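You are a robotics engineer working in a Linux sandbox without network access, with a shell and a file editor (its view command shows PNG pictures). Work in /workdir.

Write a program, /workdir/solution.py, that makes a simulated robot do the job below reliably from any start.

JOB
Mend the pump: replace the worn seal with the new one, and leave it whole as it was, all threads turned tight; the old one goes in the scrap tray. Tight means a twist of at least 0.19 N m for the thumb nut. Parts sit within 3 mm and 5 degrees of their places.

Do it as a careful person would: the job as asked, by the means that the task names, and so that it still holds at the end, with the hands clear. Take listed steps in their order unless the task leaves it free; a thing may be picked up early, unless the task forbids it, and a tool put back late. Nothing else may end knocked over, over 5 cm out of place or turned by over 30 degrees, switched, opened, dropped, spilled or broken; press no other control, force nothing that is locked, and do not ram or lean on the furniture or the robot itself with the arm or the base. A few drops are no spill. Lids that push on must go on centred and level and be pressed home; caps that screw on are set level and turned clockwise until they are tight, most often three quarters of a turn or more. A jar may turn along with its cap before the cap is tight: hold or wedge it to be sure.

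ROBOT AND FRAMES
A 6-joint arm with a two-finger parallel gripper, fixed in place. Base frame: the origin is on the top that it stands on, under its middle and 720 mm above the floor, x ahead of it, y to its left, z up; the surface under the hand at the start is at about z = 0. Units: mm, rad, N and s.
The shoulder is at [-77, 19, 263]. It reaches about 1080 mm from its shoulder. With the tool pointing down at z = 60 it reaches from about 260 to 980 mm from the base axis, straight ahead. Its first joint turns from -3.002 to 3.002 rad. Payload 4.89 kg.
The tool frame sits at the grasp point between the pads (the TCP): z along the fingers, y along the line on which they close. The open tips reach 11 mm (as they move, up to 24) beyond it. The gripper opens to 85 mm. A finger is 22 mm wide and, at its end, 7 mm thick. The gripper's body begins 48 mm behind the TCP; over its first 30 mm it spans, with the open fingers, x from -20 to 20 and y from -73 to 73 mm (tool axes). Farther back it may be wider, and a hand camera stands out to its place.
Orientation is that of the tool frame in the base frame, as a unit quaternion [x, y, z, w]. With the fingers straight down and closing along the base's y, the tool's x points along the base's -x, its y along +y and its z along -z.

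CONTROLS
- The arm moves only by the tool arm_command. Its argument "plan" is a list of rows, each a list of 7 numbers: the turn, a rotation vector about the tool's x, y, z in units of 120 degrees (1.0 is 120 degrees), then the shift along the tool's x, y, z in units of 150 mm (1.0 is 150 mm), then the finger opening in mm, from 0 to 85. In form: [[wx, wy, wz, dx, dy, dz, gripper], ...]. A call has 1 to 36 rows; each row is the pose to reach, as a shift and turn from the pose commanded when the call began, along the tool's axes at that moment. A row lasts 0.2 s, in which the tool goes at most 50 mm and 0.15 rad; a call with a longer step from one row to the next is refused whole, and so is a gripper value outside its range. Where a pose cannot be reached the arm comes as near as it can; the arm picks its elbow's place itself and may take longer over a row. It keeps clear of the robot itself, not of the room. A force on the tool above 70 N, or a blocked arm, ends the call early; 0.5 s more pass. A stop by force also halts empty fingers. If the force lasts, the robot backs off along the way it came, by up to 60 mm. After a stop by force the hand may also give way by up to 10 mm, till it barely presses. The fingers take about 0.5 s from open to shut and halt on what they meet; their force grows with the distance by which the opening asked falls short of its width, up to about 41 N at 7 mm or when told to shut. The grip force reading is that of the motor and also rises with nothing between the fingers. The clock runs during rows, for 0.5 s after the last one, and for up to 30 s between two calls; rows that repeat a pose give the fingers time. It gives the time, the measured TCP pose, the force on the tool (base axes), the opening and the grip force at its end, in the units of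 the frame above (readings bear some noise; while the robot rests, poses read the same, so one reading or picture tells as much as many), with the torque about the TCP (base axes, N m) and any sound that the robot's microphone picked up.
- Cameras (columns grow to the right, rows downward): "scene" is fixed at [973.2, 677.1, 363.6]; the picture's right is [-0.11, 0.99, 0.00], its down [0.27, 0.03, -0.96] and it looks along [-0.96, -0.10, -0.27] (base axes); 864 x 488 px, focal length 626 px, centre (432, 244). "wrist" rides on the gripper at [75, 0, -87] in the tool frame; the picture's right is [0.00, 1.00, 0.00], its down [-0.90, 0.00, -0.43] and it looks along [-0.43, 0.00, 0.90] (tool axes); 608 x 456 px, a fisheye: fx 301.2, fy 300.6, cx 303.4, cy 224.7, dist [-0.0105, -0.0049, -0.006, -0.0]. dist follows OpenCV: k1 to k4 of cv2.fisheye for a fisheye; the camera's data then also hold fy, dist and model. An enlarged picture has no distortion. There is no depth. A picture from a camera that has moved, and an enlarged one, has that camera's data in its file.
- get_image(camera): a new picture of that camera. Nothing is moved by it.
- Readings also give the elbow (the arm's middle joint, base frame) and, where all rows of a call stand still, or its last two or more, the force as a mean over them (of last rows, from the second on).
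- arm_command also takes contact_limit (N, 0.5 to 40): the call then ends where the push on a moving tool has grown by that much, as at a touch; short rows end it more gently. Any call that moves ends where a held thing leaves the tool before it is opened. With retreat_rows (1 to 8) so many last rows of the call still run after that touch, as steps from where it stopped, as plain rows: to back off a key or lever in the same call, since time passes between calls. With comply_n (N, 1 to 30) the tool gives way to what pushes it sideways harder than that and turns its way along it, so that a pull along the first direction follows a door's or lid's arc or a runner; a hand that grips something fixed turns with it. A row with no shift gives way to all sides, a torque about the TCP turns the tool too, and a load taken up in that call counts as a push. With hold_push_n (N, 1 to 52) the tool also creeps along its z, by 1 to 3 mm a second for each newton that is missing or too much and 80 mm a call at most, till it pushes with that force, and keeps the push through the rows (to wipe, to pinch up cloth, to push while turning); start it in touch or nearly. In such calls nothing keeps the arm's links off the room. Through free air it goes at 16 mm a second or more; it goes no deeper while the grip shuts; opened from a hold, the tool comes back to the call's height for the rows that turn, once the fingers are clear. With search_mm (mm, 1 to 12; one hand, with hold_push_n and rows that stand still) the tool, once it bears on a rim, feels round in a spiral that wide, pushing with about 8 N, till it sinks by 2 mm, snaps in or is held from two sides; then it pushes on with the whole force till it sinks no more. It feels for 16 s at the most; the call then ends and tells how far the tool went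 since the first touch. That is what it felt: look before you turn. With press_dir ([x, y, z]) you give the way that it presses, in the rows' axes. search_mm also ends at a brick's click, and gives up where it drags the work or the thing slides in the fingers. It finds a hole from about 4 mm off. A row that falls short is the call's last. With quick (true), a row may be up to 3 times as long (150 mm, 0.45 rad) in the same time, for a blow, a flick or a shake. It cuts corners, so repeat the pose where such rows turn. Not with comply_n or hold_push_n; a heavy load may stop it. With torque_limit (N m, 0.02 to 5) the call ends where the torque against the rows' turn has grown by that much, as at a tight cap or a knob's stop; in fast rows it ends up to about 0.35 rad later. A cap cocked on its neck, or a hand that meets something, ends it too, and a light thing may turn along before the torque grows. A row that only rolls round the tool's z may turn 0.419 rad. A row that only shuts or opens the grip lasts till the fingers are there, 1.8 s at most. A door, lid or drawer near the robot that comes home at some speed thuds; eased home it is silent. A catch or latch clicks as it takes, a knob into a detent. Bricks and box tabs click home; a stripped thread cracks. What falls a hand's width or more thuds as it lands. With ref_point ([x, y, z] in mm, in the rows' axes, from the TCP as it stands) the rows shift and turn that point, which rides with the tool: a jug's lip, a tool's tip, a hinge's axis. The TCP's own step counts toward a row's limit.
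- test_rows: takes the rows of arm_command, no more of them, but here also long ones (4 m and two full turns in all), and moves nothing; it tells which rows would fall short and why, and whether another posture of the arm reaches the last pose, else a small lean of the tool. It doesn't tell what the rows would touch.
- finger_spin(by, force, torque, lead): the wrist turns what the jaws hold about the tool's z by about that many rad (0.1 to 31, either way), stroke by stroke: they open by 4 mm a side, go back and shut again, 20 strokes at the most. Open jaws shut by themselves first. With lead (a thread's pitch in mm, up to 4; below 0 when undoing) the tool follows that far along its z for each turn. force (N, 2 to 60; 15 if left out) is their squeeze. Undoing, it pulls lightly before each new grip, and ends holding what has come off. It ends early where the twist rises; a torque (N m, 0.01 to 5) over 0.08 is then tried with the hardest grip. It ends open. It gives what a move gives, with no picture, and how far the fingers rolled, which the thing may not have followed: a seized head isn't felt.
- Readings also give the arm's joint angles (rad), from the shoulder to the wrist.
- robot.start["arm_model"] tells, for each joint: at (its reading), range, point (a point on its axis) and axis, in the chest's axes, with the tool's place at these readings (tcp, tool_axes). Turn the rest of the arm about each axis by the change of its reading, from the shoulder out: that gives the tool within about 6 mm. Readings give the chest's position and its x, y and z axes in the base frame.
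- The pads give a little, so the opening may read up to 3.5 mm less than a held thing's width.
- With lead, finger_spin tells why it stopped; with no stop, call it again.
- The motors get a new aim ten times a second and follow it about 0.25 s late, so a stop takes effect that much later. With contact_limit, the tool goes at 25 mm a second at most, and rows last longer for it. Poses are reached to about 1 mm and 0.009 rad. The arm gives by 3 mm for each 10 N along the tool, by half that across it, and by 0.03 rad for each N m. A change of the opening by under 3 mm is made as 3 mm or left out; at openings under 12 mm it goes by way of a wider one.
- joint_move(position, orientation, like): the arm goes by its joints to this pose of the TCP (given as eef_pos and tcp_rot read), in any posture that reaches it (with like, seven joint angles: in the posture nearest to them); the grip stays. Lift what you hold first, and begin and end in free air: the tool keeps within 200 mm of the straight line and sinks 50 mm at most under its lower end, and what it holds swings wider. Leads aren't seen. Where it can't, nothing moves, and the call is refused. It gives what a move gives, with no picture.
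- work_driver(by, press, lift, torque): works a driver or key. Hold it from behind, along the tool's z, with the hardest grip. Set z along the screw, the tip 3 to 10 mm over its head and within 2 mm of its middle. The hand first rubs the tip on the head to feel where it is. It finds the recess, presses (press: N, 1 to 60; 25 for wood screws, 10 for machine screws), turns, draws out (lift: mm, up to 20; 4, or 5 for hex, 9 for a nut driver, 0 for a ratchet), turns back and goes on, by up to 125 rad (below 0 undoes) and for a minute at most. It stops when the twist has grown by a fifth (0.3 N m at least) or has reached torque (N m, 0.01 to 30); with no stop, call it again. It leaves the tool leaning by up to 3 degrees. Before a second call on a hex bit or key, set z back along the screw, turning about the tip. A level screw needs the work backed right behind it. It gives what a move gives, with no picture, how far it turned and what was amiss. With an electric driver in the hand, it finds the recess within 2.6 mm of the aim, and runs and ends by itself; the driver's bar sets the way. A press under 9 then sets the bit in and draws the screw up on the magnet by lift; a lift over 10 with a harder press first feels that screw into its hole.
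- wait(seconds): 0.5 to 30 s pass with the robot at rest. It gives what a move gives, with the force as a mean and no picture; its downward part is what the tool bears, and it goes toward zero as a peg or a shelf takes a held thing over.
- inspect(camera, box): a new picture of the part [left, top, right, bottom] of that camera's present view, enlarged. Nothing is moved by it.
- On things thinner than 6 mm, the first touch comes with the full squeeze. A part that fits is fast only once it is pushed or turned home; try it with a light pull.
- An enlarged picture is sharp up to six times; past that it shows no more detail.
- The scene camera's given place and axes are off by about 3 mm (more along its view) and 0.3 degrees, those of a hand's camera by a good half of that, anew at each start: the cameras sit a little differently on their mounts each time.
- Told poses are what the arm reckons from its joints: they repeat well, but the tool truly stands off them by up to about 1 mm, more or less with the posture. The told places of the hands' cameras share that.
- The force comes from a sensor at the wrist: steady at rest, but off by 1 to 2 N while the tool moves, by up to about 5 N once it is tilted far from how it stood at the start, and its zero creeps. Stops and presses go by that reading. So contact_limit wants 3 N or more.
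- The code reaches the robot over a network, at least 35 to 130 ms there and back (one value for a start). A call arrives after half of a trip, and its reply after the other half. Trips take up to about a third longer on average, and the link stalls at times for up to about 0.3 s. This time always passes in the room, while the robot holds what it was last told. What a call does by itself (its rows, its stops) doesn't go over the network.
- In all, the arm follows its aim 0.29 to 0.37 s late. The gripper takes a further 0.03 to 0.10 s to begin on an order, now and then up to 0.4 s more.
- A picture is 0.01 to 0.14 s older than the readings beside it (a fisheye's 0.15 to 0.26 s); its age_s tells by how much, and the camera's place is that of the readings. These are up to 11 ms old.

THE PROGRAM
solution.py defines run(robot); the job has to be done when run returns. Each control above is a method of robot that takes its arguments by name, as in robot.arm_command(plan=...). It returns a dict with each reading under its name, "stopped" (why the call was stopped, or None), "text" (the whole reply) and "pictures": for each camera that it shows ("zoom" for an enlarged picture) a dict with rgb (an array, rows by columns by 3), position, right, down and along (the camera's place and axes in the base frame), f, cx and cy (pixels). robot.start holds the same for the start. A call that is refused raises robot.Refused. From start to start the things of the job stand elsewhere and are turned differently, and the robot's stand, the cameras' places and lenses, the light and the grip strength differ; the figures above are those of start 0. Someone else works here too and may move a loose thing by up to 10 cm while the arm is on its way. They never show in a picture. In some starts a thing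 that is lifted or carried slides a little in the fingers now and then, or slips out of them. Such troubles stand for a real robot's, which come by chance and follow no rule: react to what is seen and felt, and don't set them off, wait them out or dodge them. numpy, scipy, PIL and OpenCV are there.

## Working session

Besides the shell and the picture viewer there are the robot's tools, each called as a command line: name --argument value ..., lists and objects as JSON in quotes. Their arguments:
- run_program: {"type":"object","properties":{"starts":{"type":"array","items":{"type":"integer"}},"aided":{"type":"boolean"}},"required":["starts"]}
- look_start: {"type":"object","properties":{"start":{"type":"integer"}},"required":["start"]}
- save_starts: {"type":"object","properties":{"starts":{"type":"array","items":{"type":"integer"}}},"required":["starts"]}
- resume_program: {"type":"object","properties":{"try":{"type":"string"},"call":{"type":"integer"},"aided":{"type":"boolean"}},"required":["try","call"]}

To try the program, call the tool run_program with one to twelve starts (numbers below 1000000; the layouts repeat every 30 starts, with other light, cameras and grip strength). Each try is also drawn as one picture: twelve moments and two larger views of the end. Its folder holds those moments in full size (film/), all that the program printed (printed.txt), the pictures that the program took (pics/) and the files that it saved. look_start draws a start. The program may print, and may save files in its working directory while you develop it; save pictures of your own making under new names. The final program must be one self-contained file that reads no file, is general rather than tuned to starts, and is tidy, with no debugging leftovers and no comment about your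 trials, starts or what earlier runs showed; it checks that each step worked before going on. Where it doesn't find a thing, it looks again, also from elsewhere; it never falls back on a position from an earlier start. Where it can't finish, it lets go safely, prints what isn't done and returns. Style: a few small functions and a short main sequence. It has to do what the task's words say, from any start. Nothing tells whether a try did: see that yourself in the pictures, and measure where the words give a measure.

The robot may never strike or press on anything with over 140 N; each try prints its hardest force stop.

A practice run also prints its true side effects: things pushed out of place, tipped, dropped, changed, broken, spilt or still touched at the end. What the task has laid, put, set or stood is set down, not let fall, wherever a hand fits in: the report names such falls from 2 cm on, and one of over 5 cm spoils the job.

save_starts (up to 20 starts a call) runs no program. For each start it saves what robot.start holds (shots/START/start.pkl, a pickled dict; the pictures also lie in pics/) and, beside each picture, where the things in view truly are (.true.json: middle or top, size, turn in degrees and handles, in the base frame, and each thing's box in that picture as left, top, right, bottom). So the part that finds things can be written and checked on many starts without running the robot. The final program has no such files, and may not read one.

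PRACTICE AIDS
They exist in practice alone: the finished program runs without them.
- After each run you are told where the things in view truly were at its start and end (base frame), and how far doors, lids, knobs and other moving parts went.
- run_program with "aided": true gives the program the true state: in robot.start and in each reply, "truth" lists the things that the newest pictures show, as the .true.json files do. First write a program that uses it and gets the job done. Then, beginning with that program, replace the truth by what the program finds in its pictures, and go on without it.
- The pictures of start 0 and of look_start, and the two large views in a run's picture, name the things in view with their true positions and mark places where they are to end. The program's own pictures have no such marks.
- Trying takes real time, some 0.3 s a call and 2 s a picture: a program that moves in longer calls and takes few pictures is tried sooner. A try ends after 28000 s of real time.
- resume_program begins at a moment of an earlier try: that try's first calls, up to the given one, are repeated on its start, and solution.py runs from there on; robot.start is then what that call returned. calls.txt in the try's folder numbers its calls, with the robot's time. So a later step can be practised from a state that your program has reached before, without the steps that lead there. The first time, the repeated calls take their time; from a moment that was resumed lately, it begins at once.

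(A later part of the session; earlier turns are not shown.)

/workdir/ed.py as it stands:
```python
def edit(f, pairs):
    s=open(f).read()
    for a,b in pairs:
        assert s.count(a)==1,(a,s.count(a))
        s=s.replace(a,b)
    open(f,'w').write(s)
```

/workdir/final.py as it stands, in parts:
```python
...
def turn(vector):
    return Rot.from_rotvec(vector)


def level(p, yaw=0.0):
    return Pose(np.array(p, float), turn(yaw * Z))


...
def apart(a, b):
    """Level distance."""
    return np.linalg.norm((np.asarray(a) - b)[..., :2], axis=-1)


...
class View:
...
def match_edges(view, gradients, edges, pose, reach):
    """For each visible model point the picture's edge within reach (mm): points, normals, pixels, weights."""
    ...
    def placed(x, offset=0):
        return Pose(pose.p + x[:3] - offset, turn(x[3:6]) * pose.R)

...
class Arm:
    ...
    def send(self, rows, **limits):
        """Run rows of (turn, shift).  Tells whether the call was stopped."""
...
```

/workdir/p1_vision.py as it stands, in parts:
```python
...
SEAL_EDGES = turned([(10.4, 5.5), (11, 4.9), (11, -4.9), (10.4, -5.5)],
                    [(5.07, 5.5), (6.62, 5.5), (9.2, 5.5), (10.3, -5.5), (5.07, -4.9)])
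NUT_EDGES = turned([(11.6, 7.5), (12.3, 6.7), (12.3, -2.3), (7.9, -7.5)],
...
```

```bash
cd /workdir && cat p3_job.py
```

```text
# ---------------------------------------------------------------- finding things

# Blocks in the pump's frame, mirrored in x: middle x, half length, half width, top.
BASE_BLOCKS = [(0, 75, 50, 10), (0, 40, 23, BODY_TOP)]
HEAD_BLOCKS = [(0, 38, 18, HEAD_TOP)]
PIN_BLOCKS = [(0, 5, 5, PLUNGER_TOP), (STUD_X, 3, 3, STUD_TOP)]
FITTING_BLOCKS = [(0, 8, 27, 70), (STUD_X, 13, 13, HEAD_TOP + 15)]
# Where the camera goes to look around, in the pump's frame.
OUTLOOKS = [(0, -150), (0, 30), (-180, -60), (180, -60), (-150, -260), (150, -260), (0, -360)]
CLOSING_IN = (2, 1.5, 1, 0.6, 0.6, 0.35, 0.35)     # how far edges are sought in each round of a fit


def search_views(arm):
    """The scene camera's picture, then the hand camera's from places round the base."""
    yield View(arm.robot.get_image(camera="scene")["pictures"]["scene"])
    start = azimuth(arm.pose.p)
    for swing in (0, -0.5, 0.5, 0):
        arm.go(down(450 * heading(start + swing) + (OUTLOOK + 50) * Z, start + swing + np.pi))
        yield arm.look()
        yield View(arm.robot.get_image(camera="scene")["pictures"]["scene"])


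def find_pump(arm):
    """The pump's pose to a few mm, checked from above."""
    arm.rise(OUTLOOK + 30)
    for view in search_views(arm):
        guess = spot_pump(view)
        if guess:
            arm.go(down(guess.p + (OUTLOOK + 30) * Z, azimuth(guess.p) + np.pi))
            guess = spot_pump(arm.look()) or guess
            poses = [level(guess.p, guess.yaw + flip + off) for flip in (0, np.pi) for off in np.arange(-0.2, 0.21, 0.04)]
            pose, share = fit_model(arm.zoom(guess.p + STUD_TOP * Z, 65), PUMP_EDGES, poses, 14, (4, 4, 5, 0, 0, 0.05))
            if share > 0.55:
                return level([*pose.p[:2], 0], pose.yaw)
    raise Trouble("the pump was not found")


def side_views(arm, pump):
    """Pairs of close pictures of the pump's top, from opposite sides."""
    for off in (0, 0.5, -0.5):
        views = []
        for side in (SQUARE, -SQUARE):
            arm.go(down(pump.p + (HOVER + 10) * Z, pump.yaw + side + off), exact=True)
            views.append(arm.zoom(pump.p + STUD_TOP * Z, 62))
        yield views


def calibrate(arm, pump):
    """Views from two sides fix both the pump's pose and the camera's place on the hand."""
    for views in side_views(arm, pump):
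        seen = [fit_model(view, PUMP_EDGES, [pump], 9, (3, 3, 3, 0, 0, 0.03))[0].p for view in views]
        rough = level(np.mean(seen, 0) * [1, 1, 0], pump.yaw)
        shift = Pose(views[0].camera.R.inv().apply(rough.p - seen[0]))
        for view in views:
            view.camera *= shift
        pose, matched, offset = fit_edges(views, PUMP_EDGES, rough, (3, 3, 0, 0, 0, 0.03), CLOSING_IN, mount_error=2.0)
        if matched.mean() > 0.62:
            arm.mount *= shift * Pose(offset)
            return pose
    raise Trouble("the pump could not be measured")


class Bench:
    """What stands where, as far as it has been seen."""

    def __init__(self, arm):
        self.arm = arm
        self.pump = calibrate(arm, find_pump(arm))
        self.front = self.pump.yaw - SQUARE
        self.studs = self.pump.at([-STUD_X * X, STUD_X * X])
        self.cells = self.pump.at(grid(np.arange(-420, 420, CELL), np.arange(-420, 170, CELL)))
        self.head_on = True
        self.overview = self.bare = self.tray = self.left = None
        self.dealt_with, self.blocked = [], []     # places of nuts to pass over; grasps that failed

    def height(self, points, blocks, margin=0.0):
        x, y, _ = np.moveaxis(abs(self.pump.inv().at(points)), -1, 0)
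        return np.max([top * (abs(x - middle) < long + margin) * (y < wide + margin)
                       for middle, long, wide, top in blocks], 0)

    def ground(self, points):
        return self.height(points, BASE_BLOCKS + HEAD_BLOCKS * self.head_on)

    def look_from(self, x, y):
        """Put the camera high over this place of the pump's frame, keeping the hand well before the leaflet."""
        place = self.pump.at([x, min(y + self.arm.mount.p[0], 110), 0])
        self.arm.rise(HOVER)
        self.arm.opening = 85
        place = np.clip(apart(place, 0), 430, 920) * heading(azimuth(place))
        with suppress(Astray):      # a view from short of there will do
            self.arm.go(down(place + OUTLOOK * Z, self.front))

    def views(self):
        for number, place in enumerate(OUTLOOKS):
            self.look_from(*place)
            view = self.arm.look()
            if number == 0:
                self.overview, self.bare = view, view.bare()
            yield view

    def blobs(self, view, kind):
        """The middles of the patches that have this part's colour and about its size.

        The head's only colour is its arrow, which may lie face down, so anything of its size counts too."""
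        cells = self.cells + (self.ground(self.cells) + kind.half)[..., None] * Z
        colour = view.mask(kind.colour)
        for mask, least, most in [(colour, 3, 20), (1 - view.bare(), 19, 36)] if kind is HEAD else [(colour, 4.5, 20)]:
            depth = view.patches(mask, cells)
            deepest = ndimage.maximum_filter(depth, 11)
            peaks, count = ndimage.label((depth > 0.8 * deepest) & (depth > least) & (deepest < most))
            yield from (cells[peaks == k + 1].mean(0) for k in range(count))

    def measure(self, kind, point, *guesses):
        """The pose of the part at about this point, or None if it is not there."""
        reach = 0.7 * kind.radius
        view = self.arm.zoom(point, kind.radius + reach + 12)
        pose, share = fit_model(view, kind.edges, [*attitudes(kind, point), *guesses], reach)
        # A nut's underside has faint edges, and the head's plain sides are easily mistaken.
        if share < (0.4 if kind is NUT and pose.tilt > 3 else 0.7 if kind is HEAD and pose.tilt > 1 else 0.5):
            return None
        alike = {NUT: NEW_SEAL, NEW_SEAL: NUT}.get(kind)
        if share < 0.75 and alike and fit_model(view, alike.edges, attitudes(alike, point), reach)[1] > share:
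            return None
        if self.left and apart(pose.p, self.left.p) < 20 and pose.axis @ self.left.axis < -0.8:
            return pose * Pose(0 * Z, turn(np.pi * X))    # its ends were told apart better in the fingers
        return pose

    def find(self, kind, near=None):
        """The part's pose, seen alike from two places, which a drawing of it would not be."""
        for view in self.views():
            points = sorted(self.blobs(view, kind), key=lambda p: apart(p, self.pump.p if near is None else near))
            if near is not None:    # glare can hide a part's colour
                points.insert(sum(apart(p, near) < 20 for p in points), near)
            for point in [p for p in points if all(apart(p, other) > 15 for other in self.dealt_with)]:
                x, y, _ = self.pump.inv().at(point)
                if apart(point, self.arm.pose.p) > 170:
                    self.look_from(x, y)
                first = self.measure(kind, point)
                if first:
                    self.look_from(x + np.copysign(100, x), y)
                    second = self.measure(kind, first.p, first)
                    if second and np.linalg.norm(second.p - first.p) < 10:
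                        return second
        raise Trouble(f"the {kind.name} was not found")

    def spot_tray(self, view):
        """The middle of the scrap tray's floor, or None if it is not in view."""
        depth = view.patches(view.mask("red"), self.cells + 14 * Z)
        return self.cells[depth > 0.8 * depth.max()].mean(0) + 4 * Z if depth.max() > 28 else None

    def find_tray(self):
        for view in self.views():
            self.tray = self.spot_tray(view)
            if self.tray is not None:
                return self.tray
        raise Trouble("the scrap tray was not found")

    def free_spot(self, kind):
        """Bare bench in front of the pump, with room for the part and the fingers."""
        room = ndimage.distance_transform_edt(self.overview.sample(self.bare, self.cells) > 0.5, CELL)
        x, y, _ = np.moveaxis(self.pump.inv().at(self.cells), -1, 0)
        cost = np.hypot(x, y + 130) + 10 * np.maximum(kind.opening / 2 + 32 - room, 0)
        cost[(y > -105) | (y < -230) | (abs(apart(self.cells, 0) - 630) > 260) | (room < kind.opening / 2 + 10)] = np.inf
        if np.isinf(cost.min()):
            raise Trouble(f"there is no room for the {kind.name}")
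        return self.cells.reshape(-1, 3)[cost.argmin()]

    def crowding(self, tool, kind, part):
        """How awkward this pose of the hand is: near the pump, the leaflet behind it, other things or the arm's limits."""
        points = tool.at(hand_outline(kind.opening))
        pump = self.height(points, BASE_BLOCKS + PIN_BLOCKS + (HEAD_BLOCKS + FITTING_BLOCKS) * self.head_on, 3)
        leaflet = 2 * (self.pump.inv().at(points)[:, 1] - max(70, self.pump.inv().at(part)[1] + 13))
        low = points[(points[:, 2] < 35) & (apart(points, part) > kind.radius + 25)]
        clutter = np.sum(self.overview.sample(self.bare, low) < 0.5)
        again = sum(max(1 - apart(tool.at(20 * Z), old.at(20 * Z)) / 12 - 2 * abs(np.sin(tool.yaw - old.yaw)), 0)
                    for old in self.blocked)
        strained = np.cos(tool.yaw - azimuth(tool.p)) > 0.85 or not 400 < apart(tool.at(-WRIST_BACK * Z), 0) < REACH
        return (0.2 * np.clip(np.maximum(pump, leaflet) - points[:, 2], 0, 10).sum() + 0.5 * clutter
                + 20 * (again + strained) + 40 * abs(tool.R.apply(Y)[2]) - np.cos(tool.yaw - self.front))


# ---------------------------------------------------------------- handling parts

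def foot(kind, part):
    """The height of a part's lowest point."""
    return part.at(kind.edges[:, 0])[:, 2].min()


def span(kind, part, tool):
    """The part's width between the fingers."""
    return 2 * (kind.half if abs(part.axis @ tool.R.apply(Y)) > 0.7 else kind.radius)


def grasp(bench, kind, part, yaw, lean, aside=0.0):
    """A pose of the tool for gripping a part, with the fingertips just clear of what it lies on."""
    tool = down(part.p, yaw)
    _, along, up = (tool.inv() * part).R.apply(X)
    if kind is HEAD and abs(up) > 0.1:      # one of its ends rests on something
        tool *= Pose(0 * Z, turn(np.arctan(up / along) * X))
    tool *= Pose(0 * Z, turn(lean * Y)) * Pose((4 * abs(lean) - kind.grip) * Z + aside * X)
    tips = tool.at(hand_outline(2 * kind.radius))[:, 2].min()
    return tool.raised(max(max(foot(kind, part), bench.ground(part.p)) + 1 - tips, 0))


def grasps(bench, kind, part, asides=(0,)):
    """Tool poses that would grip a part, each with its awkwardness.

    A round part that is not upright is gripped across its level diameter, if possible by a hand that leans
    toward its top, so that leaning the other way turns it over.  One on its rim may be taken by its faces.
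    Beside the pump the fingers may have to close along its wall instead, which swings the part round."""
    lean = min(part.tilt / 2, np.pi / 4) * (part.tilt > {HEAD: 0.6, WORN_SEAL: np.pi}.get(kind, 0.2))
    if kind is HEAD:
        yaws = part.yaw + np.array([-SQUARE, SQUARE])
    elif np.sin(part.tilt) < 0.2:
        yaws = bench.front + np.arange(24) * np.pi / 12
    else:
        yaws = azimuth(part.axis) + np.arange(0, 4, 1 if np.sin(part.tilt) > 0.95 else 2) * SQUARE
    beside_pump = kind is not HEAD and apart(part.p, bench.pump.p) < 80
    for yaw in [*yaws, *bench.front + np.arange(4 * beside_pump) * SQUARE]:
        for angle, aside in {(lean, 0), (-lean, 0), *((0, aside) for aside in asides)}:
            tool = grasp(bench, kind, part, yaw, angle, aside)
            misfit = aside ** 2 / 10 + 25 * abs(wrap(yaws - yaw)).min() - 10 * (tool.inv() * part).tilt
            cost = bench.crowding(tool, kind, part.p) + misfit
            if abs(angle) > 0.6:
                cost += min(bench.crowding(grasp(bench, kind, part, yaw, -angle), kind, part.p), 4)
            yield tool, cost


def choose_grasp(bench, kind, part):
    """The least awkward grasp that has bare ground under the fingers."""
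    view = bench.arm.look()
    bare = view.bare()

    def room(tool):
        across = np.arange(span(kind, part, tool) / 2 + 5, kind.opening / 2 + 10)
        return view.sample(bare, tool.at(grid(np.arange(-12, 13), np.append(across, -across), kind.grip))).mean()

    return min(grasps(bench, kind, part, (0, -4, 4, -7, 7)), key=lambda g: g[1] - 40 * room(g[0]))[0]


def grip_on(bench, kind, part):
    arm = bench.arm
    tool = choose_grasp(bench, kind, part)
    arm.opening = kind.opening
    arm.hover(tool)
    stopped = arm.move(tool.raised(25), step=5, contact_limit=10) or arm.touch(tool)
    if not stopped or arm.pose.p[2] < tool.p[2] + 3:
        arm.grip(0, kind)
        if -4 < arm.width - span(kind, part, tool) < 1.4:
            return
        arm.grip(kind.opening)
    bench.blocked.append(tool)
    raise Astray(f"the fingers met something beside the {kind.name}")


def lift(arm, height=38):
    """Draw the gripped part up off whatever it sits on."""
    if arm.move(arm.pose.raised(height), step=5, contact_limit=20):
        kind = arm.holding
        arm.grip(kind.opening)
        raise Astray(f"the {kind.name} is stuck")


def look_in_hand(arm):
    """Measure how the part sits in the fingers now."""
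    kind, was = arm.holding, arm.held
    view = arm.zoom(arm.pose.at(was.p), kind.radius + 18)
    view.camera = arm.mount
    swings = np.arange(-4, 5) * 0.2
    if kind is not HEAD and abs(was.axis @ (arm.mount.p - was.p)) > 60:     # an end faces the camera: which one?
        swings = np.append(swings, swings + np.pi)
    poses = [Pose(was.p + deeper * Z, turn(swing * Y) * was.R) for deeper in (-4, 0, 4) for swing in swings]
    pose, share = fit_model(view, kind.edges, poses, 8, (3, 1, 4, 0.03, 0.15, 0.02))
    if share < 0.5:
        raise Astray(f"the {kind.name} cannot be made out in the fingers")
    arm.held = pose


def held_lean(arm):
    """How far the held part is swung from upright between the fingers."""
    x, y, z = arm.held.axis
    return np.arctan2(-x, -z) if abs(y) < 0.7 else 0.0


def aim(arm, place, yaw):
    """The tool's pose that stands the held part at a place, the head with its front toward yaw.

    The part is to stand upright; if the hand cannot lean that far, on its rim or else upside down."""
    lean = held_lean(arm)
    spin = azimuth(arm.held.R.apply(-Y)) if arm.holding is HEAD and abs(lean) < 0.5 else 0.0
    lean -= np.sign(lean) * SQUARE * np.ceil(abs(lean) / SQUARE - 0.6)
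    return down(place, yaw) * Pose(arm.held.p, turn(np.clip(lean, -0.8, 0.8) * Y) * turn(spin * Z)).inv()


def release(arm):
    arm.grip(arm.holding.opening)
    arm.rise(HOVER)


def lower(bench, tool):
    """Lower the held part at about this pose of the tool until something bears it, and let go."""
    arm = bench.arm
    arm.go(tool.raised(25))
    if not arm.touch(tool.raised(-12)):
        raise Trouble(f"nothing bears the {arm.holding.name}")
    bench.left = arm.pose * arm.held
    release(arm)


def set_down(bench, floor):
    """Stand the held part on this point of the bench or the tray, so that it is easy to pick up again."""
    arm, kind = bench.arm, bench.arm.holding
    place = floor + kind.half * Z

    def awkwardness(tool):
        return bench.crowding(tool, kind, place) + min(cost for _, cost in grasps(bench, kind, tool * arm.held))

    yaws = [bench.front] if kind is HEAD else bench.front + np.arange(12) * np.pi / 6
    tool = min((aim(arm, place, yaw) for yaw in yaws), key=awkwardness)
    arm.hover(tool)
    lower(bench, tool)


def park(bench):
    """Set the held part down on the bench.  One that is being turned over stays on its spot if there is room."""
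    arm, kind = bench.arm, bench.arm.holding
    here = np.append(arm.pose.at(arm.held.p)[:2], kind.half)
    tool = aim(arm, here, arm.pose.yaw)
    if arm.pose.tilt < 2.5 and bench.ground(here) == 0 and bench.crowding(tool.raised(8), kind, here) < 5:
        lower(bench, tool)
    else:
        set_down(bench, bench.free_spot(kind))


def scrap(bench):
    """Lay the held part in the tray, checking from above that the tray still stands there."""
    arm = bench.arm
    for _ in range(3):
        arm.hover(down(bench.tray + HOVER * Z, bench.front))
        seen, expected = bench.spot_tray(arm.look()), bench.tray
        if seen is None:
            break
        bench.tray = seen
        if apart(seen, expected) < 20:
            return set_down(bench, seen)
    raise Astray("the scrap tray has moved")


def seat(bench, place, yaw, pin_top):
    """Lower the held part over its pins until it bears at its place."""
    arm, kind = bench.arm, bench.arm.holding
    depth = pin_top - (place[2] - kind.half)
    slack = min(depth / 2, 4)

    def gap():
        return arm.pose.at(arm.held.p)[2] - place[2]

    def straight_aim():
        if arm.held.tilt < np.pi - 0.15 or abs(arm.held.p[0]) > 6:
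            raise Astray(f"the {kind.name} sits askew in the fingers")
        return aim(arm, place, yaw)

    for _ in range(3):
        arm.hover(straight_aim())
        look_in_hand(arm)
        tool = straight_aim()
        arm.go(tool.raised(depth + 5), exact=True)
        arm.touch(tool.raised(-5))
        if gap() > slack:
            arm.send([(0 * Z, 0 * Z)] * 3, hold_push_n=8, search_mm=2.5)
        if -3.5 < gap() < slack:
            return
        lift(arm)
    raise Astray(f"the {kind.name} does not go on")


# ---------------------------------------------------------------- threads

def regrip(arm, stud, height, wrist):
    """Let go of the nut at this height on its stud, roll the wrist back and grip it again.

    Gives the twist that the sensor read while the hand was free."""
    arm.grip(NUT.opening - 4)
    arm.roll(wrist - arm.wrist)
    arm.go(down(stud + (height + NUT.grip + 0.5) * Z, arm.pose.yaw))
    zero = arm.twist
    arm.grip(0, NUT)
    return zero


def comes_off(arm):
    return not arm.touch(arm.pose.raised(8), step=1)


def unscrew(bench, stud, height):
    """Turn a nut up its stud, stroke by stroke, until a light pull lifts it."""
    arm = bench.arm
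    arm.opening = NUT.opening
    arm.hover(down(stud + HOVER * Z, bench.front))
    arm.go(down(stud + HOVER * Z, bench.front))
    for _ in range(14):
        regrip(arm, stud, min(height, NUT_LOOSE), WRIST_END)
        arm.roll(-WRIST_END - arm.wrist, PITCH)
        height += PITCH * WRIST_END / np.pi
        if height > NUT_LOOSE - 0.5 and comes_off(arm):
            return
    raise Trouble("a thumb nut does not come undone")


def final_twist(arm, stud, height):
    """Twist a nut that has met the head in small steps.  Tells whether it is tight."""
    zero, most = regrip(arm, stud, height, 0.0), 0.0
    for _ in range(16):
        arm.roll(0.04)
        most = max(most, arm.twist - zero)
        if most > 0.3:
            break
    return most > 0.24


def screw_on(bench, stud):
    """Set the held nut on its stud, run it down and turn it tight."""
    arm = bench.arm
    seat(bench, stud + NUT_LOOSE * Z, bench.front, STUD_TOP)
    height, about = NUT_LOOSE, arm.held.p
    for _ in range(12):
        start = arm.wrist
        met = arm.roll(WRIST_END - start, PITCH, 0.4 if height > NUT_TIGHT + 1.3 else 0.17, about, torque_limit=0.1)
        height, about = max(height - PITCH * (arm.wrist - start) / (2 * np.pi), NUT_TIGHT), 0 * Z
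        if met and final_twist(arm, stud, height):
            return release(arm)
        regrip(arm, stud, height, -WRIST_END)
    if comes_off(arm):
        raise Astray("the thumb nut has not caught its thread")
    raise Trouble("a thumb nut does not turn tight")


# ---------------------------------------------------------------- the job

def take(bench, kind, part):
    """Pick a part up from where it was seen, unscrewing a nut that is on a stud."""
    arm, bench.left = bench.arm, None
    stud = min(bench.studs, key=lambda s: apart(s, part.p))
    if kind is NUT and apart(stud, part.p) < 6:
        unscrew(bench, stud, max(NUT_TIGHT, part.p[2] - 2.5))
        arm.held = Pose((NUT.grip + 0.5) * Z, turn(np.pi * X))
    else:
        gap = foot(kind, part) - bench.ground(part.p)
        if gap < (6 if part.tilt > 0.2 else 0):     # heights are what pictures tell worst
            part = part.raised(-gap)
        grip_on(bench, kind, part)
        arm.held = arm.pose.inv() * part
    lift(arm, 38 if part.p[2] > BODY_TOP else 20)
    look_in_hand(arm)


def bring(bench, kind, near, deliver, arrived):
    """Take a part and deliver it, again if need be, until it is seen to have arrived.  Gives its place."""
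    arm = bench.arm
    for _ in range(20):
        try:
            part = bench.find(kind, near)
            if arrived(part):
                return part.p
            take(bench, kind, part)
            deliver()
        except Astray as astray:
            print(f"Trying again: {astray}.")
            with suppress(Astray):
                if arm.holding:
                    park(bench)
        near = arm.pose.at(kind.grip * Z)
        near[2] = bench.ground(near) + kind.half
    raise Trouble(f"the {kind.name} could not be brought to its place")


def take_off(bench, kind, place):
    return bring(bench, kind, place, lambda: park(bench), lambda part: part.p[2] < 35)


def sits_at(part, place):
    return apart(part.p, place) < 5 and abs(part.p[2] - place[2]) < 4.5 and part.tilt < 0.3


def put_on(bench, kind, near, place, yaw, pin_top):
    def deliver():
        seat(bench, place, yaw, pin_top)
        release(bench.arm)

    bring(bench, kind, near, deliver,
          lambda part: sits_at(part, place) and (kind is not HEAD or abs(wrap(part.yaw - bench.pump.yaw)) < 0.08))


def scrap_worn_seal(bench, near):
    return bring(bench, WORN_SEAL, near, lambda: scrap(bench),
                 lambda part: apart(part.p, bench.find_tray()) < 50 and part.p[2] < 22)


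def check_pump(bench):
    """Both nuts have to stand as low as they did at first."""
    bench.arm.rise(HOVER + 10)
    for views in side_views(bench.arm, bench.pump):
        pose, matched, _ = fit_edges(views, NUT_TOPS, bench.pump, (2, 2, 3, 0, 0.02, 0.02), CLOSING_IN)
        if matched.mean() > 0.5 and np.linalg.norm(pose.p - bench.pump.p) < 1.5:
            return
    raise Trouble("the pump does not look as it did")


def mend(bench):
    """The steps of the job; each is named once it is done."""
    seal_seat = bench.pump.at((BODY_TOP + NEW_SEAL.half) * Z)
    head_seat = bench.pump.at((BODY_TOP + HEAD.half) * Z)
    for stud in bench.studs:
        bench.dealt_with.append(take_off(bench, NUT, stud + NUT_TIGHT * Z))
    nuts, bench.dealt_with = bench.dealt_with, []
    yield
    bench.head_on = False
    head = take_off(bench, HEAD, head_seat)
    yield
    scrap_worn_seal(bench, seal_seat)
    yield
    put_on(bench, NEW_SEAL, None, seal_seat, bench.front - SQUARE, PLUNGER_TOP)
    yield
    put_on(bench, HEAD, head, head_seat, bench.front, STUD_TOP)
    bench.head_on = True
    yield
    for stud, nut in zip(bench.studs, nuts):
        bring(bench, NUT, nut, lambda: screw_on(bench, stud), lambda part: sits_at(part, stud + NUT_TIGHT * Z))
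        bench.dealt_with.append(stud)
    check_pump(bench)
    yield


def withdraw(arm, bench):
    """Set down what is still held, open the fingers and go up."""
    with suppress(Trouble, arm.robot.Refused):
        if arm.holding:
            lift(arm)
            park(bench)
    with suppress(Trouble, arm.robot.Refused):
        if arm.holding:
            arm.touch(arm.pose.raised(-arm.pose.p[2]), step=4)
            arm.grip(arm.holding.opening)
        arm.rise(HOVER)
        arm.go(down([*arm.pose.p[:2], OUTLOOK], arm.pose.yaw))


def run(robot):
    arm, bench = Arm(robot), None
    steps = ["nuts off", "head off", "worn seal in the scrap tray", "new seal on", "head on", "nuts on and tight"]
    try:
        bench = Bench(arm)
        for _ in mend(bench):
            steps.pop(0)
        print("The pump is mended.")
    except (Trouble, robot.Refused) as trouble:
        print(f"Stopped: {trouble}.  Not done: {', '.join(steps)}.")
    finally:
        withdraw(arm, bench)
```

```bash
cd /workdir && cat t25.py && cat t10.py && cat build.sh && cat ed.py && ls runs | tail -30
```

```text
from t17 import *
import re,glob,pic
from multiprocessing import Pool
num=lambda s: np.array(s.split(),float)
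prof=[(10.4, 5.5), (11, 4.9), (11, -4.9), (10.4, -5.5)]; B=[(10.3,-5.5),(5.07,-4.9)]
V={'now':[(5.07,5.5),(6.62,5.5),(9.2,5.5)],'+ring':[(5.07,5.5),(6.62,5.5),(9.2,5.5),(10.3,5.5)],'spring':[(5.07,5.5),(6.85,5.3),(8.95,5.3),(10.3,5.5)],'s2':[(5.07,5.5),(6.85,5.3),(8.95,5.3)]}
V={k:turned(prof,r+B) for k,r in V.items()}
R=Rot.from_matrix(np.array([[0,1,0],[-.902,0,-.432],[-.432,0,.902]]).T)
def cases():
    P='runs/040_start141/pics/'; m=np.array([76.3,-.4,-88.4])
    for n,lean,x in ((489,-45,0),(570,-45,0),(769,135,-6),(528,180,0),(726,180,0)): yield P+f'{n}_zoom.png',m,lean,x
    for run in sorted(glob.glob('runs/028_start*')):
        T=open(run+'/trace.txt').read(); m=num(re.search(r'mount \[(.*?)\]',T)[1]); calls,pics=pic.at(run[5:],0)
        for kind in ('worn','new'):
            t=float(re.findall(r'grip_on  %s seal.*\n(?:.*\n)*?(\S+) c\d+ look_in_hand'%kind,T)[-1]); k=max(i for i,c in enumerate(calls) if float(c[1])<=t+.2 and c[3]=='inspect')
            yield pics[k-len(calls)],m,0,0
def one(c):
    f,m,lean,x=c; v=load(f); v.camera=Pose(m,R); s=f[8:16]+f' {lean:4d}'
    for k,E in V.items():
        r=[]
        for l in (lean,lean+180):
            was=Pose(np.array([x,0,19.]),turn(np.radians(l)*Y)*turn(np.pi*X))
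            poses=[Pose(was.p+d*Z,turn(a*Y)*was.R) for d in (-4,0,4) for a in np.arange(-2,3)*.2]
            fits=[fit_edges([v],E,p,(3,1,4,.03,.15,.02),(1,.8,.6,.6,.35,.35)) for p in best_guesses(v,E,poses,8)]
            r.append(max(fits,key=lambda f:np.sum(f[1]-.4)))
        s+=f' | {k} {np.sum(r[0][1]-.4)-np.sum(r[1][1]-.4):3.0f} {r[0][1].mean():.2f} x{r[0][0].p[0]:.1f}'
    return s
if __name__=='__main__':
    with Pool(4) as P: print('\n'.join(P.map(one,list(cases()))))
from t8 import *
rng = np.random.default_rng(0); bad = []; qs = []; t0 = time.time(); n = 0
for f in sorted(glob.glob('runs/019_start30/e*.png')):
    tag = f.split('/')[-1][4:-4]; kind = NUT if 'nut' in tag else NEW_SEAL; m = load(f); v = view(m)
    if 'hand' in tag:
        v.camera = Pose(np.array(m['mount']), Rot.from_quat(m['mountq']))
        was = Pose(np.array(m['held'][0]), Rot.from_quat(m['held'][1]))
        poses = [Pose(was.p + deeper * Z, turn(swing * Y) * was.R) for deeper in (-4, 0, 4) for swing in np.arange(-16, 16) * np.pi / 16]
        p, q = fit_model(v, kind.edges, poses, 8, (3, 1, 4, 0.03, 0.15, 0.02))
        L = lambda h: np.degrees(np.arctan2(-h.axis[0], -h.axis[2])).round()
        print(tag, 'was', was.p, L(was), 'fit', p.p, L(p), round(q, 2)); continue
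    for k in range(2):
        c = np.array(TRUE[tag.rsplit('_', 1)[0]], float); g = c + [2, -.5, 0] + np.append(rng.uniform(-3, 3, 2), 0); g[2] = kind.half + 10 * (c[2] > 15)
        t = 0 if '_up' in tag else 180 if 'down' in tag else 90
        p, q = fit_model(v, kind.edges, attitudes(kind, g), 8); qs.append(q); n += 1
        if abs(np.degrees(p.tilt) - t) > 6 or q < .6: bad.append(f'{tag}:{np.degrees(p.tilt):.0f}/{q:.2f}')
print(len(bad), n, np.mean(qs), bad, (time.time() - t0) / n)
#!/bin/bash
cd /workdir; cat p1_vision.py p2_motion.py p3_job.py > final.py
if [ "$1" = final ]; then cp final.py solution.py; else cat final.py devtail.py $1 > solution.py; fi
python3 -c "import solution" && wc -l solution.py
def edit(f, pairs):
    s=open(f).read()
    for a,b in pairs:
        assert s.count(a)==1,(a,s.count(a))
        s=s.replace(a,b)
    open(f,'w').write(s)
026_start116
026_start119
026_start125
026_start127
026_start130
027_start106
028_start116
028_start131
028_start132
028_start133
028_start134
028_start135
028_start136
028_start137
028_start138
028_start139
028_start140
028_start141
029_start138
030_start138
031_start138
032_start138
033_start138
034_start138
035_start138
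036_start138
037_start138
038_start139
039_start139
040_start141
```

```bash
cd /workdir && sed -i "s/^V={'now'.*/V={'now':[(5.07,5.5),(6.62,5.5),(9.2,5.5)],'spring':[(5.07,5.5),(6.85,5.3),(8.95,5.3),(10.3,5.5)],'mid':[(5.07,5.5),(6.75,5.5),(9.05,5.5),(10.3,5.5)],'sp5':[(5.07,5.5),(6.85,5.5),(8.95,5.5),(10.3,5.5)]}/" t25.py && python3 t25.py; grep -h "seat\b\|look_in_hand" runs/028_start13[1-4]/trace.txt | head -40
```

```text
_start14  -45 | now -14 0.71 x1.6 | spring  43 0.87 x1.1 | mid  37 0.85 x1.2 | sp5  45 0.88 x1.2
_start14  -45 | now   4 0.79 x2.3 | spring  40 0.86 x1.7 | mid  33 0.83 x1.8 | sp5  43 0.87 x1.8
_start14  135 | now  61 0.94 x-7.3 | spring  37 0.94 x-7.3 | mid  37 0.94 x-7.3 | sp5  36 0.94 x-7.3
_start14  180 | now  25 0.82 x-0.5 | spring  36 0.82 x-0.5 | mid  38 0.82 x-0.5 | sp5  42 0.82 x-0.5
_start14  180 | now  27 0.84 x-0.9 | spring  41 0.84 x-0.9 | mid  42 0.84 x-0.9 | sp5  47 0.84 x-0.9
_start11    0 | now  38 0.82 x-1.0 | spring  59 0.83 x-1.4 | mid  62 0.84 x-1.3 | sp5  47 0.78 x-1.4
_start11    0 | now  14 0.75 x-1.3 | spring  58 0.85 x-1.5 | mid  49 0.82 x-1.5 | sp5  51 0.83 x-1.6
_start13    0 | now  24 0.74 x-0.9 | spring  56 0.80 x-1.1 | mid  58 0.81 x-1.1 | sp5  52 0.79 x-1.2
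_start13    0 | now  19 0.82 x-1.7 | spring  64 0.91 x-1.8 | mid  57 0.89 x-1.8 | sp5  60 0.90 x-1.9
_start13    0 | now  32 0.77 x-0.7 | spring  60 0.81 x-1.0 | mid  56 0.79 x-0.9 | sp5  43 0.74 x-1.0
_start13    0 | now  18 0.71 x-1.3 | spring  54 0.79 x-1.4 | mid  49 0.77 x-1.4 | sp5  45 0.76 x-1.5
_start13    0 | now  44 0.88 x-2.1 | spring  54 0.83 x-2.6 | mid  60 0.86 x-2.4 | sp5  42 0.79 x-2.5
_start13    0 | now  27 0.80 x-2.9 | spring  61 0.86 x-2.9 | mid  55 0.84 x-2.9 | sp5  53 0.83 x-3.0
_start13    0 | now  43 0.90 x0.0 | spring  44 0.81 x-0.5 | mid  55 0.86 x-0.2 | sp5  34 0.77 x-0.6
_start13    0 | now  37 0.87 x-0.5 | spring  48 0.82 x-0.8 | mid  65 0.89 x-0.7 | sp5  40 0.80 x-0.9
_start13    0 | now  38 0.83 x0.9 | spring  46 0.79 x0.5 | mid  48 0.79 x0.6 | sp5  24 0.70 x0.4
_start13    0 | now  38 0.91 x-1.4 | spring  60 0.90 x-1.5 | mid  67 0.92 x-1.4 | sp5  51 0.86 x-1.4
_start13    0 | now  50 0.89 x-0.5 | spring  66 0.86 x-0.7 | mid  63 0.85 x-0.7 | sp5  48 0.79 x-0.8
_start13    0 | now  39 0.85 x-0.4 | spring  71 0.89 x-0.6 | mid  73 0.90 x-0.5 | sp5  52 0.82 x-0.6
_start13    0 | now  40 0.91 x-0.3 | spring  52 0.86 x-0.8 | mid  59 0.88 x-0.5 | sp5  35 0.79 x-0.8
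_start13    0 | now  37 0.90 x0.1 | spring  62 0.90 x-0.0 | mid  68 0.93 x0.1 | sp5  49 0.85 x0.0
_start13    0 | now  30 0.81 x0.3 | spring  59 0.85 x-0.1 | mid  52 0.82 x-0.1 | sp5  41 0.78 x-0.1
_start13    0 | now  17 0.78 x-1.7 | spring  59 0.87 x-1.8 | mid  46 0.82 x-1.9 | sp5  55 0.86 x-1.8
_start13    0 | now  45 0.92 x-0.8 | spring  47 0.83 x-1.4 | mid  54 0.86 x-1.1 | sp5  31 0.77 x-1.4
_start13    0 | now  40 0.87 x-1.2 | spring  65 0.88 x-1.4 | mid  68 0.89 x-1.5 | sp5  60 0.86 x-1.5
_start14    0 | now  39 0.88 x-0.1 | spring  45 0.82 x-0.5 | mid  53 0.85 x-0.4 | sp5  38 0.79 x-0.5
_start14    0 | now  44 0.88 x-2.2 | spring  62 0.86 x-2.5 | mid  76 0.91 x-2.5 | sp5  52 0.82 x-2.5
_start14    0 | now  46 0.92 x0.1 | spring  54 0.85 x-0.4 | mid  58 0.87 x-0.2 | sp5  35 0.77 x-0.6
_start14    0 | now  39 0.90 x-0.8 | spring  65 0.91 x-1.0 | mid  64 0.90 x-1.0 | sp5  48 0.84 x-1.0
113.1 c53 look_in_hand -> None lean 0.9 w 24.7
226.2 c106 look_in_hand -> None lean 0.7 w 24.7
267.9 c126 look_in_hand -> None lean -0.1 w 76.1
312.4 c148 look_in_hand -> None lean -0.2 w 21.1
367.3 c175 look_in_hand -> None lean 0.3 w 22.1
374.2 c178 look_in_hand -> None lean 0.4 w 22.1
381.0 c181 seat  [268.7 650.3  55.5] -2.35 66.00 -> None err [ 0.   0.3 -0.5]
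414.5 c198 look_in_hand -> None lean -0.1 w 76.1
421.1 c201 look_in_hand -> None lean -0.2 w 76.1
429.1 c204 seat  [268.7 650.3  62. ] -0.78 84.00 -> None err [-0.5  0.   2.2]
460.9 c221 look_in_hand -> None lean 0.3 w 24.7
467.3 c224 look_in_hand -> None lean 0.5 w 24.7
472.4 c227 seat  [249.  630.4  87.7] -0.78 84.00 -> None err [-0.1 -0.2  0.3]
599.4 c288 look_in_hand -> None lean 0.9 w 24.5
605.5 c291 look_in_hand -> None lean 1.1 w 24.5
610.7 c294 seat  [288.4 670.2  87.7] -0.78 84.00 -> None err [0.1 0.  0.1]
115.6 c53 look_in_hand -> None lean 0.9 w 24.8
231.3 c106 look_in_hand -> None lean 0.8 w 24.8
276.6 c126 look_in_hand -> None lean -0.2 w 76.0
322.7 c148 look_in_hand -> None lean -0.1 w 21.1
373.1 c171 look_in_hand -> None lean 0.0 w 21.1
379.2 c174 look_in_hand -> None lean 0.4 w 21.1
385.9 c177 seat  [233.2 615.4  55.5] -2.36 66.00 -> None err [ 0.   0.1 -0.2]
421.2 c194 look_in_hand -> None lean -0.2 w 76.0
427.5 c197 look_in_hand -> None lean -0.0 w 76.0
436.4 c201 seat  [233.2 615.4  62. ] -0.79 84.00 -> None err [0.4 0.3 0.4]
471.4 c218 look_in_hand -> None lean 0.8 w 24.8
477.7 c221 seat RAISED the thumb nut is not in the fingers
503.4 c233 look_in_hand -> None lean 0.9 w 24.5
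509.7 c236 look_in_hand -> None lean 0.8 w 24.5
515.1 c239 seat  [213.4 595.6  87.7] -0.79 84.00 -> None err [-0.3 -0.3  0.2]
642.4 c297 look_in_hand -> None lean 0.8 w 23.9
649.1 c300 look_in_hand -> None lean 0.7 w 23.9
654.5 c303 seat  [253.  635.2  87.7] -0.79 84.00 -> None err [-0.   0.1 -0.3]
112.2 c54 look_in_hand -> None lean 0.9 w 24.8
218.6 c105 look_in_hand -> None lean 1.1 w 24.5
261.4 c125 look_in_hand -> None lean 0.2 w 76.0
305.6 c147 look_in_hand -> None lean -0.4 w 21.2
355.7 c172 look_in_hand -> None lean 0.1 w 22.0
362.2 c175 look_in_hand -> None lean 0.2 w 22.0
```

```bash
cd /workdir && python3 - <<'E'
from ed import edit
edit('p1_vision.py',[("[(5.07, 5.5), (6.62, 5.5), (9.2, 5.5), (10.3, -5.5), (5.07, -4.9)])","[(5.07, 5.5), (6.75, 5.5), (9.05, 5.5), (10.3, 5.5), (10.3, -5.5), (5.07, -4.9)])")])
E
./build.sh final; head -20 t8.py; timeout 550 python3 t10.py 2>&1 | tail -20; awk 'length>120 {print FILENAME": "FNR": "$0}' p?_*.py
```

```text
1014 solution.py
from dev import *
from p1_vision import *
import time
np.set_printoptions(precision=1, suppress=True, linewidth=200)
def view(m): return View(m, Pose(np.array(m['tcp']), Rot.from_quat(m['quat'])) * Pose(np.array(m['mount']), Rot.from_quat(m['mountq'])))
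TRUE = {'nut_up': (207,477,7.5), 'nut_rim': (275,459,12.5), 'nut_down': (206.6,477.4,7.5), 'nut_rim2': (275,458,12.5), 'nut_up2': (208,475,7.5), 'seal_up': (203,595,15.5), 'seal_rim': (278,455,11), 'seal_down': (290,573,5.5), 'seal_rim2': (275,458,11), 'seal_up2': (298,581,5.5)}
if __name__ == '__main__':
  for f in sorted(glob.glob('runs/019_start30/e*.png')):
    tag = f.split('/')[-1][4:-4]; m = load(f); v = view(m)
    kind = NUT if 'nut' in tag else NEW_SEAL; other = NEW_SEAL if kind is NUT else NUT
    if 'hand' in tag: continue
    c = np.array(TRUE[tag.rsplit('_', 1)[0]], float); g = c + [2, -1.5, 0]; g[2] = kind.half + 10 * (c[2] > 15)
    t0 = time.time(); p, q = fit_model(v, kind.edges, attitudes(kind, g), 8); t0 = time.time() - t0
    line = f'{tag:18} err {p.p - c} tilt {np.degrees(p.tilt):5.1f} az {np.degrees(azimuth(p.axis)):5.0f} q {q:.2f} t {t0:.2f} |'
    for flip in (0, np.pi):
        pp, mm, _ = fit_edges([v], kind.edges, fit_model(v, kind.edges, [Pose(g, turn(flip * X))], 8, (3,3,5,0,0,0))[0], (1,1,1,0,0,0), (.35,))
        line += f' flip{flip:.0f}: {np.sum(mm - .4):4.0f} {mm.mean():.2f}'
    p, q = fit_model(v, other.edges, attitudes(other, g), 8)
    print(line, f'| other tilt {np.degrees(p.tilt):.0f} q {q:.2f}')
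nut_hand_to_rim was [-5.4  0.  20.7] 135.0 fit [-4.8 -0.2 21.3] -46.0 0.93
nut_hand_to_down was [-1.5  0.2 18.7] 45.0 fit [-3.  -0.1 21. ] -137.0 0.88
nut_hand_to_rim2 was [-4.4  0.6 20.9] 135.0 fit [-2.3 -0.  20.7] 137.0 0.82
nut_hand_to_up2 was [-0.8 -0.2 17.2] 45.0 fit [-1.8 -0.1 19.1] 43.0 0.91
seal_hand_to_rim was [-5.1 -0.3 22.6] 135.0 fit [-5.  -0.2 23.2] -46.0 0.91
seal_hand_to_down was [-2.1  0.3 18.5] 45.0 fit [-4.3 -0.1 22.3] -137.0 0.95
seal_hand_to_rim2 was [-5.8  0.1 23.5] 135.0 fit [-5.7 -0.1 24.4] 135.0 0.92
seal_hand_to_up2 was [-1.8  0.  18.3] 45.0 fit [-4.2 -0.2 22.1] 44.0 0.93
0 60 0.8528072214420429 [] 1.221308962504069
p1_vision.py: 278:         matches = [match_edges(v, g, edges, placed(x, v.camera.R.apply(x[6:])), reach) for v, g in zip(views, gradients)]
p2_motion.py: 97:         return self.send([(a * Z, about - turn(a * Z).apply(about) + a / (2 * np.pi) * lead * Z) for a in angles], **limits)
p3_job.py: 33:             poses = [level(guess.p, guess.yaw + flip + off) for flip in (0, np.pi) for off in np.arange(-0.2, 0.21, 0.04)]
p3_job.py: 165:         cost[(y > -105) | (y < -230) | (abs(apart(self.cells, 0) - 630) > 260) | (room < kind.opening / 2 + 10)] = np.inf
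p3_job.py: 171:         """How awkward this pose of the hand is: near the pump, the leaflet behind it, other things or the arm's limits."""
```

```bash
cd /workdir && python3 - <<'E'
from ed import edit
edit('p1_vision.py',[("""        matches = [match_edges(v, g, edges, placed(x, v.camera.R.apply(x[6:])), reach) for v, g in zip(views, gradients)]
""","""        matches = [match_edges(v, g, edges, placed(x, v.camera.R.apply(x[6:])), reach)
                   for v, g in zip(views, gradients)]
""")])
edit('p2_motion.py',[("""        return self.send([(a * Z, about - turn(a * Z).apply(about) + a / (2 * np.pi) * lead * Z) for a in angles], **limits)
""","""        rows = [(a * Z, about - turn(a * Z).apply(about) + a / (2 * np.pi) * lead * Z) for a in angles]
        return self.send(rows, **limits)
""")])
edit('p3_job.py',[("""            poses = [level(guess.p, guess.yaw + flip + off) for flip in (0, np.pi) for off in np.arange(-0.2, 0.21, 0.04)]
""","""            poses = [level(guess.p, guess.yaw + flip + off * 0.04) for flip in (0, np.pi) for off in range(-5, 6)]
"""),("""        cost[(y > -105) | (y < -230) | (abs(apart(self.cells, 0) - 630) > 260) | (room < kind.opening / 2 + 10)] = np.inf
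""","""        handy = (y < -105) & (y > -230) & (abs(apart(self.cells, 0) - 630) < 260)
        cost[~handy | (room < kind.opening / 2 + 10)] = np.inf
"""),('''"""How awkward this pose of the hand is: near the pump, the leaflet behind it, other things or the arm's limits."""''','''"""How awkward this pose of the hand is: near the pump, its leaflet, other things or the arm's limits."""''')])
E
./build.sh; awk 'length>120 {print FILENAME": "FNR": "$0}' p?_*.py; python3 -m pyflakes final.py 2>&1 | head; cat devtail.py
```

```text
1073 solution.py
python3.13: No module named pyflakes


# ---- dev tracing
np.set_printoptions(precision=1, suppress=True, linewidth=200)
_A = {}
def _f(x):
    if isinstance(x, Pose): return f'<{x.p} y{np.degrees(x.yaw):.1f} t{np.degrees(x.tilt):.1f}>'
    if isinstance(x, Kind): return x.name
    if isinstance(x, (np.ndarray, bool, int, str, type(None))): return str(x)
    if isinstance(x, (float, np.floating)): return f'{x:.2f}'
    if isinstance(x, (tuple, list)) and len(x) < 7: return '(' + ' '.join(map(_f, x)) + ')'
    return ''
def _log(*a):
    with open('trace.txt', 'a') as f: print(_A.get('clock'), f'c{_A.get("n", 0)}', *a, file=f)
def _trace(owner, name, args=True, extra=None):
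    fn = owner[name] if isinstance(owner, dict) else getattr(owner, name)
    def g(*a, **k):
        try: r = fn(*a, **k)
        except Trouble as e:
            _log(name, 'RAISED', e); raise
        _log(name, *([_f(x) for x in a] if args else []), '->', _f(r), extra(*a) if extra else ''); return r
    if isinstance(owner, dict): owner[name] = g
    else: setattr(owner, name, g)
_note = Arm.note
def _n(self, reply):
    _A['clock'] = reply['clock']; _A['arm'] = self; _A['n'] = _A.get('n', -1) + 1
    t = reply.get('text', '')
    if reply.get('stopped') or 'out of reach' in t or 'sound' in t or 'search' in t or 'felt' in t:
        _log('   !', ' | '.join(l[:150] for l in t.split('\n') if not l.startswith(('chest', 'elbow', 'joint', 'mean', 'clock', 'tcp_rot'))))
    return _note(self, reply)
Arm.note = _n
_G = globals()
_trace(_G, 'fit_model', False)
for _k in ('find_pump', 'bring', 'choose_grasp', 'set_down', 'unscrew', 'check_pump', 'grip_on'): _trace(_G, _k)
_trace(_G, 'calibrate', False, lambda a, p: f'mount {a.mount.p}')
_trace(_G, 'look_in_hand', False, lambda a: f'lean {np.degrees(held_lean(a)):.1f} w {a.width}')
_trace(_G, 'seat', True, lambda b, p, *_: f'err {b.arm.pose.at(b.arm.held.p) - p}')
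_trace(_G, 'final_twist', True, lambda a, *_: f'twist {a.twist}')
for _k in ('find', 'spot_tray'): _trace(Bench, _k)
_fe = fit_edges
def fit_edges(views, *a, **k):
    r = _fe(views, *a, **k)
    if len(views) == 2: _log('two views', _f(r[0]), f'{r[1].mean():.2f}')
    return r
_rg = regrip
def regrip(arm, stud, h, w):
    z = _rg(arm, stud, h, w)
    if w == 0: _log('zero', z)
    return z
_pk = park
def park(bench):
    arm, kind = bench.arm, bench.arm.holding
    if arm.pose.tilt < 2.5:
        here = np.append(arm.pose.at(arm.held.p)[:2], kind.half); tool = aim(arm, here, arm.pose.yaw)
        _log('in place?', _f(tool), f'{bench.crowding(tool.raised(8), kind, here):.1f}', bench.pump.inv().at(here))
    return _pk(bench)
```

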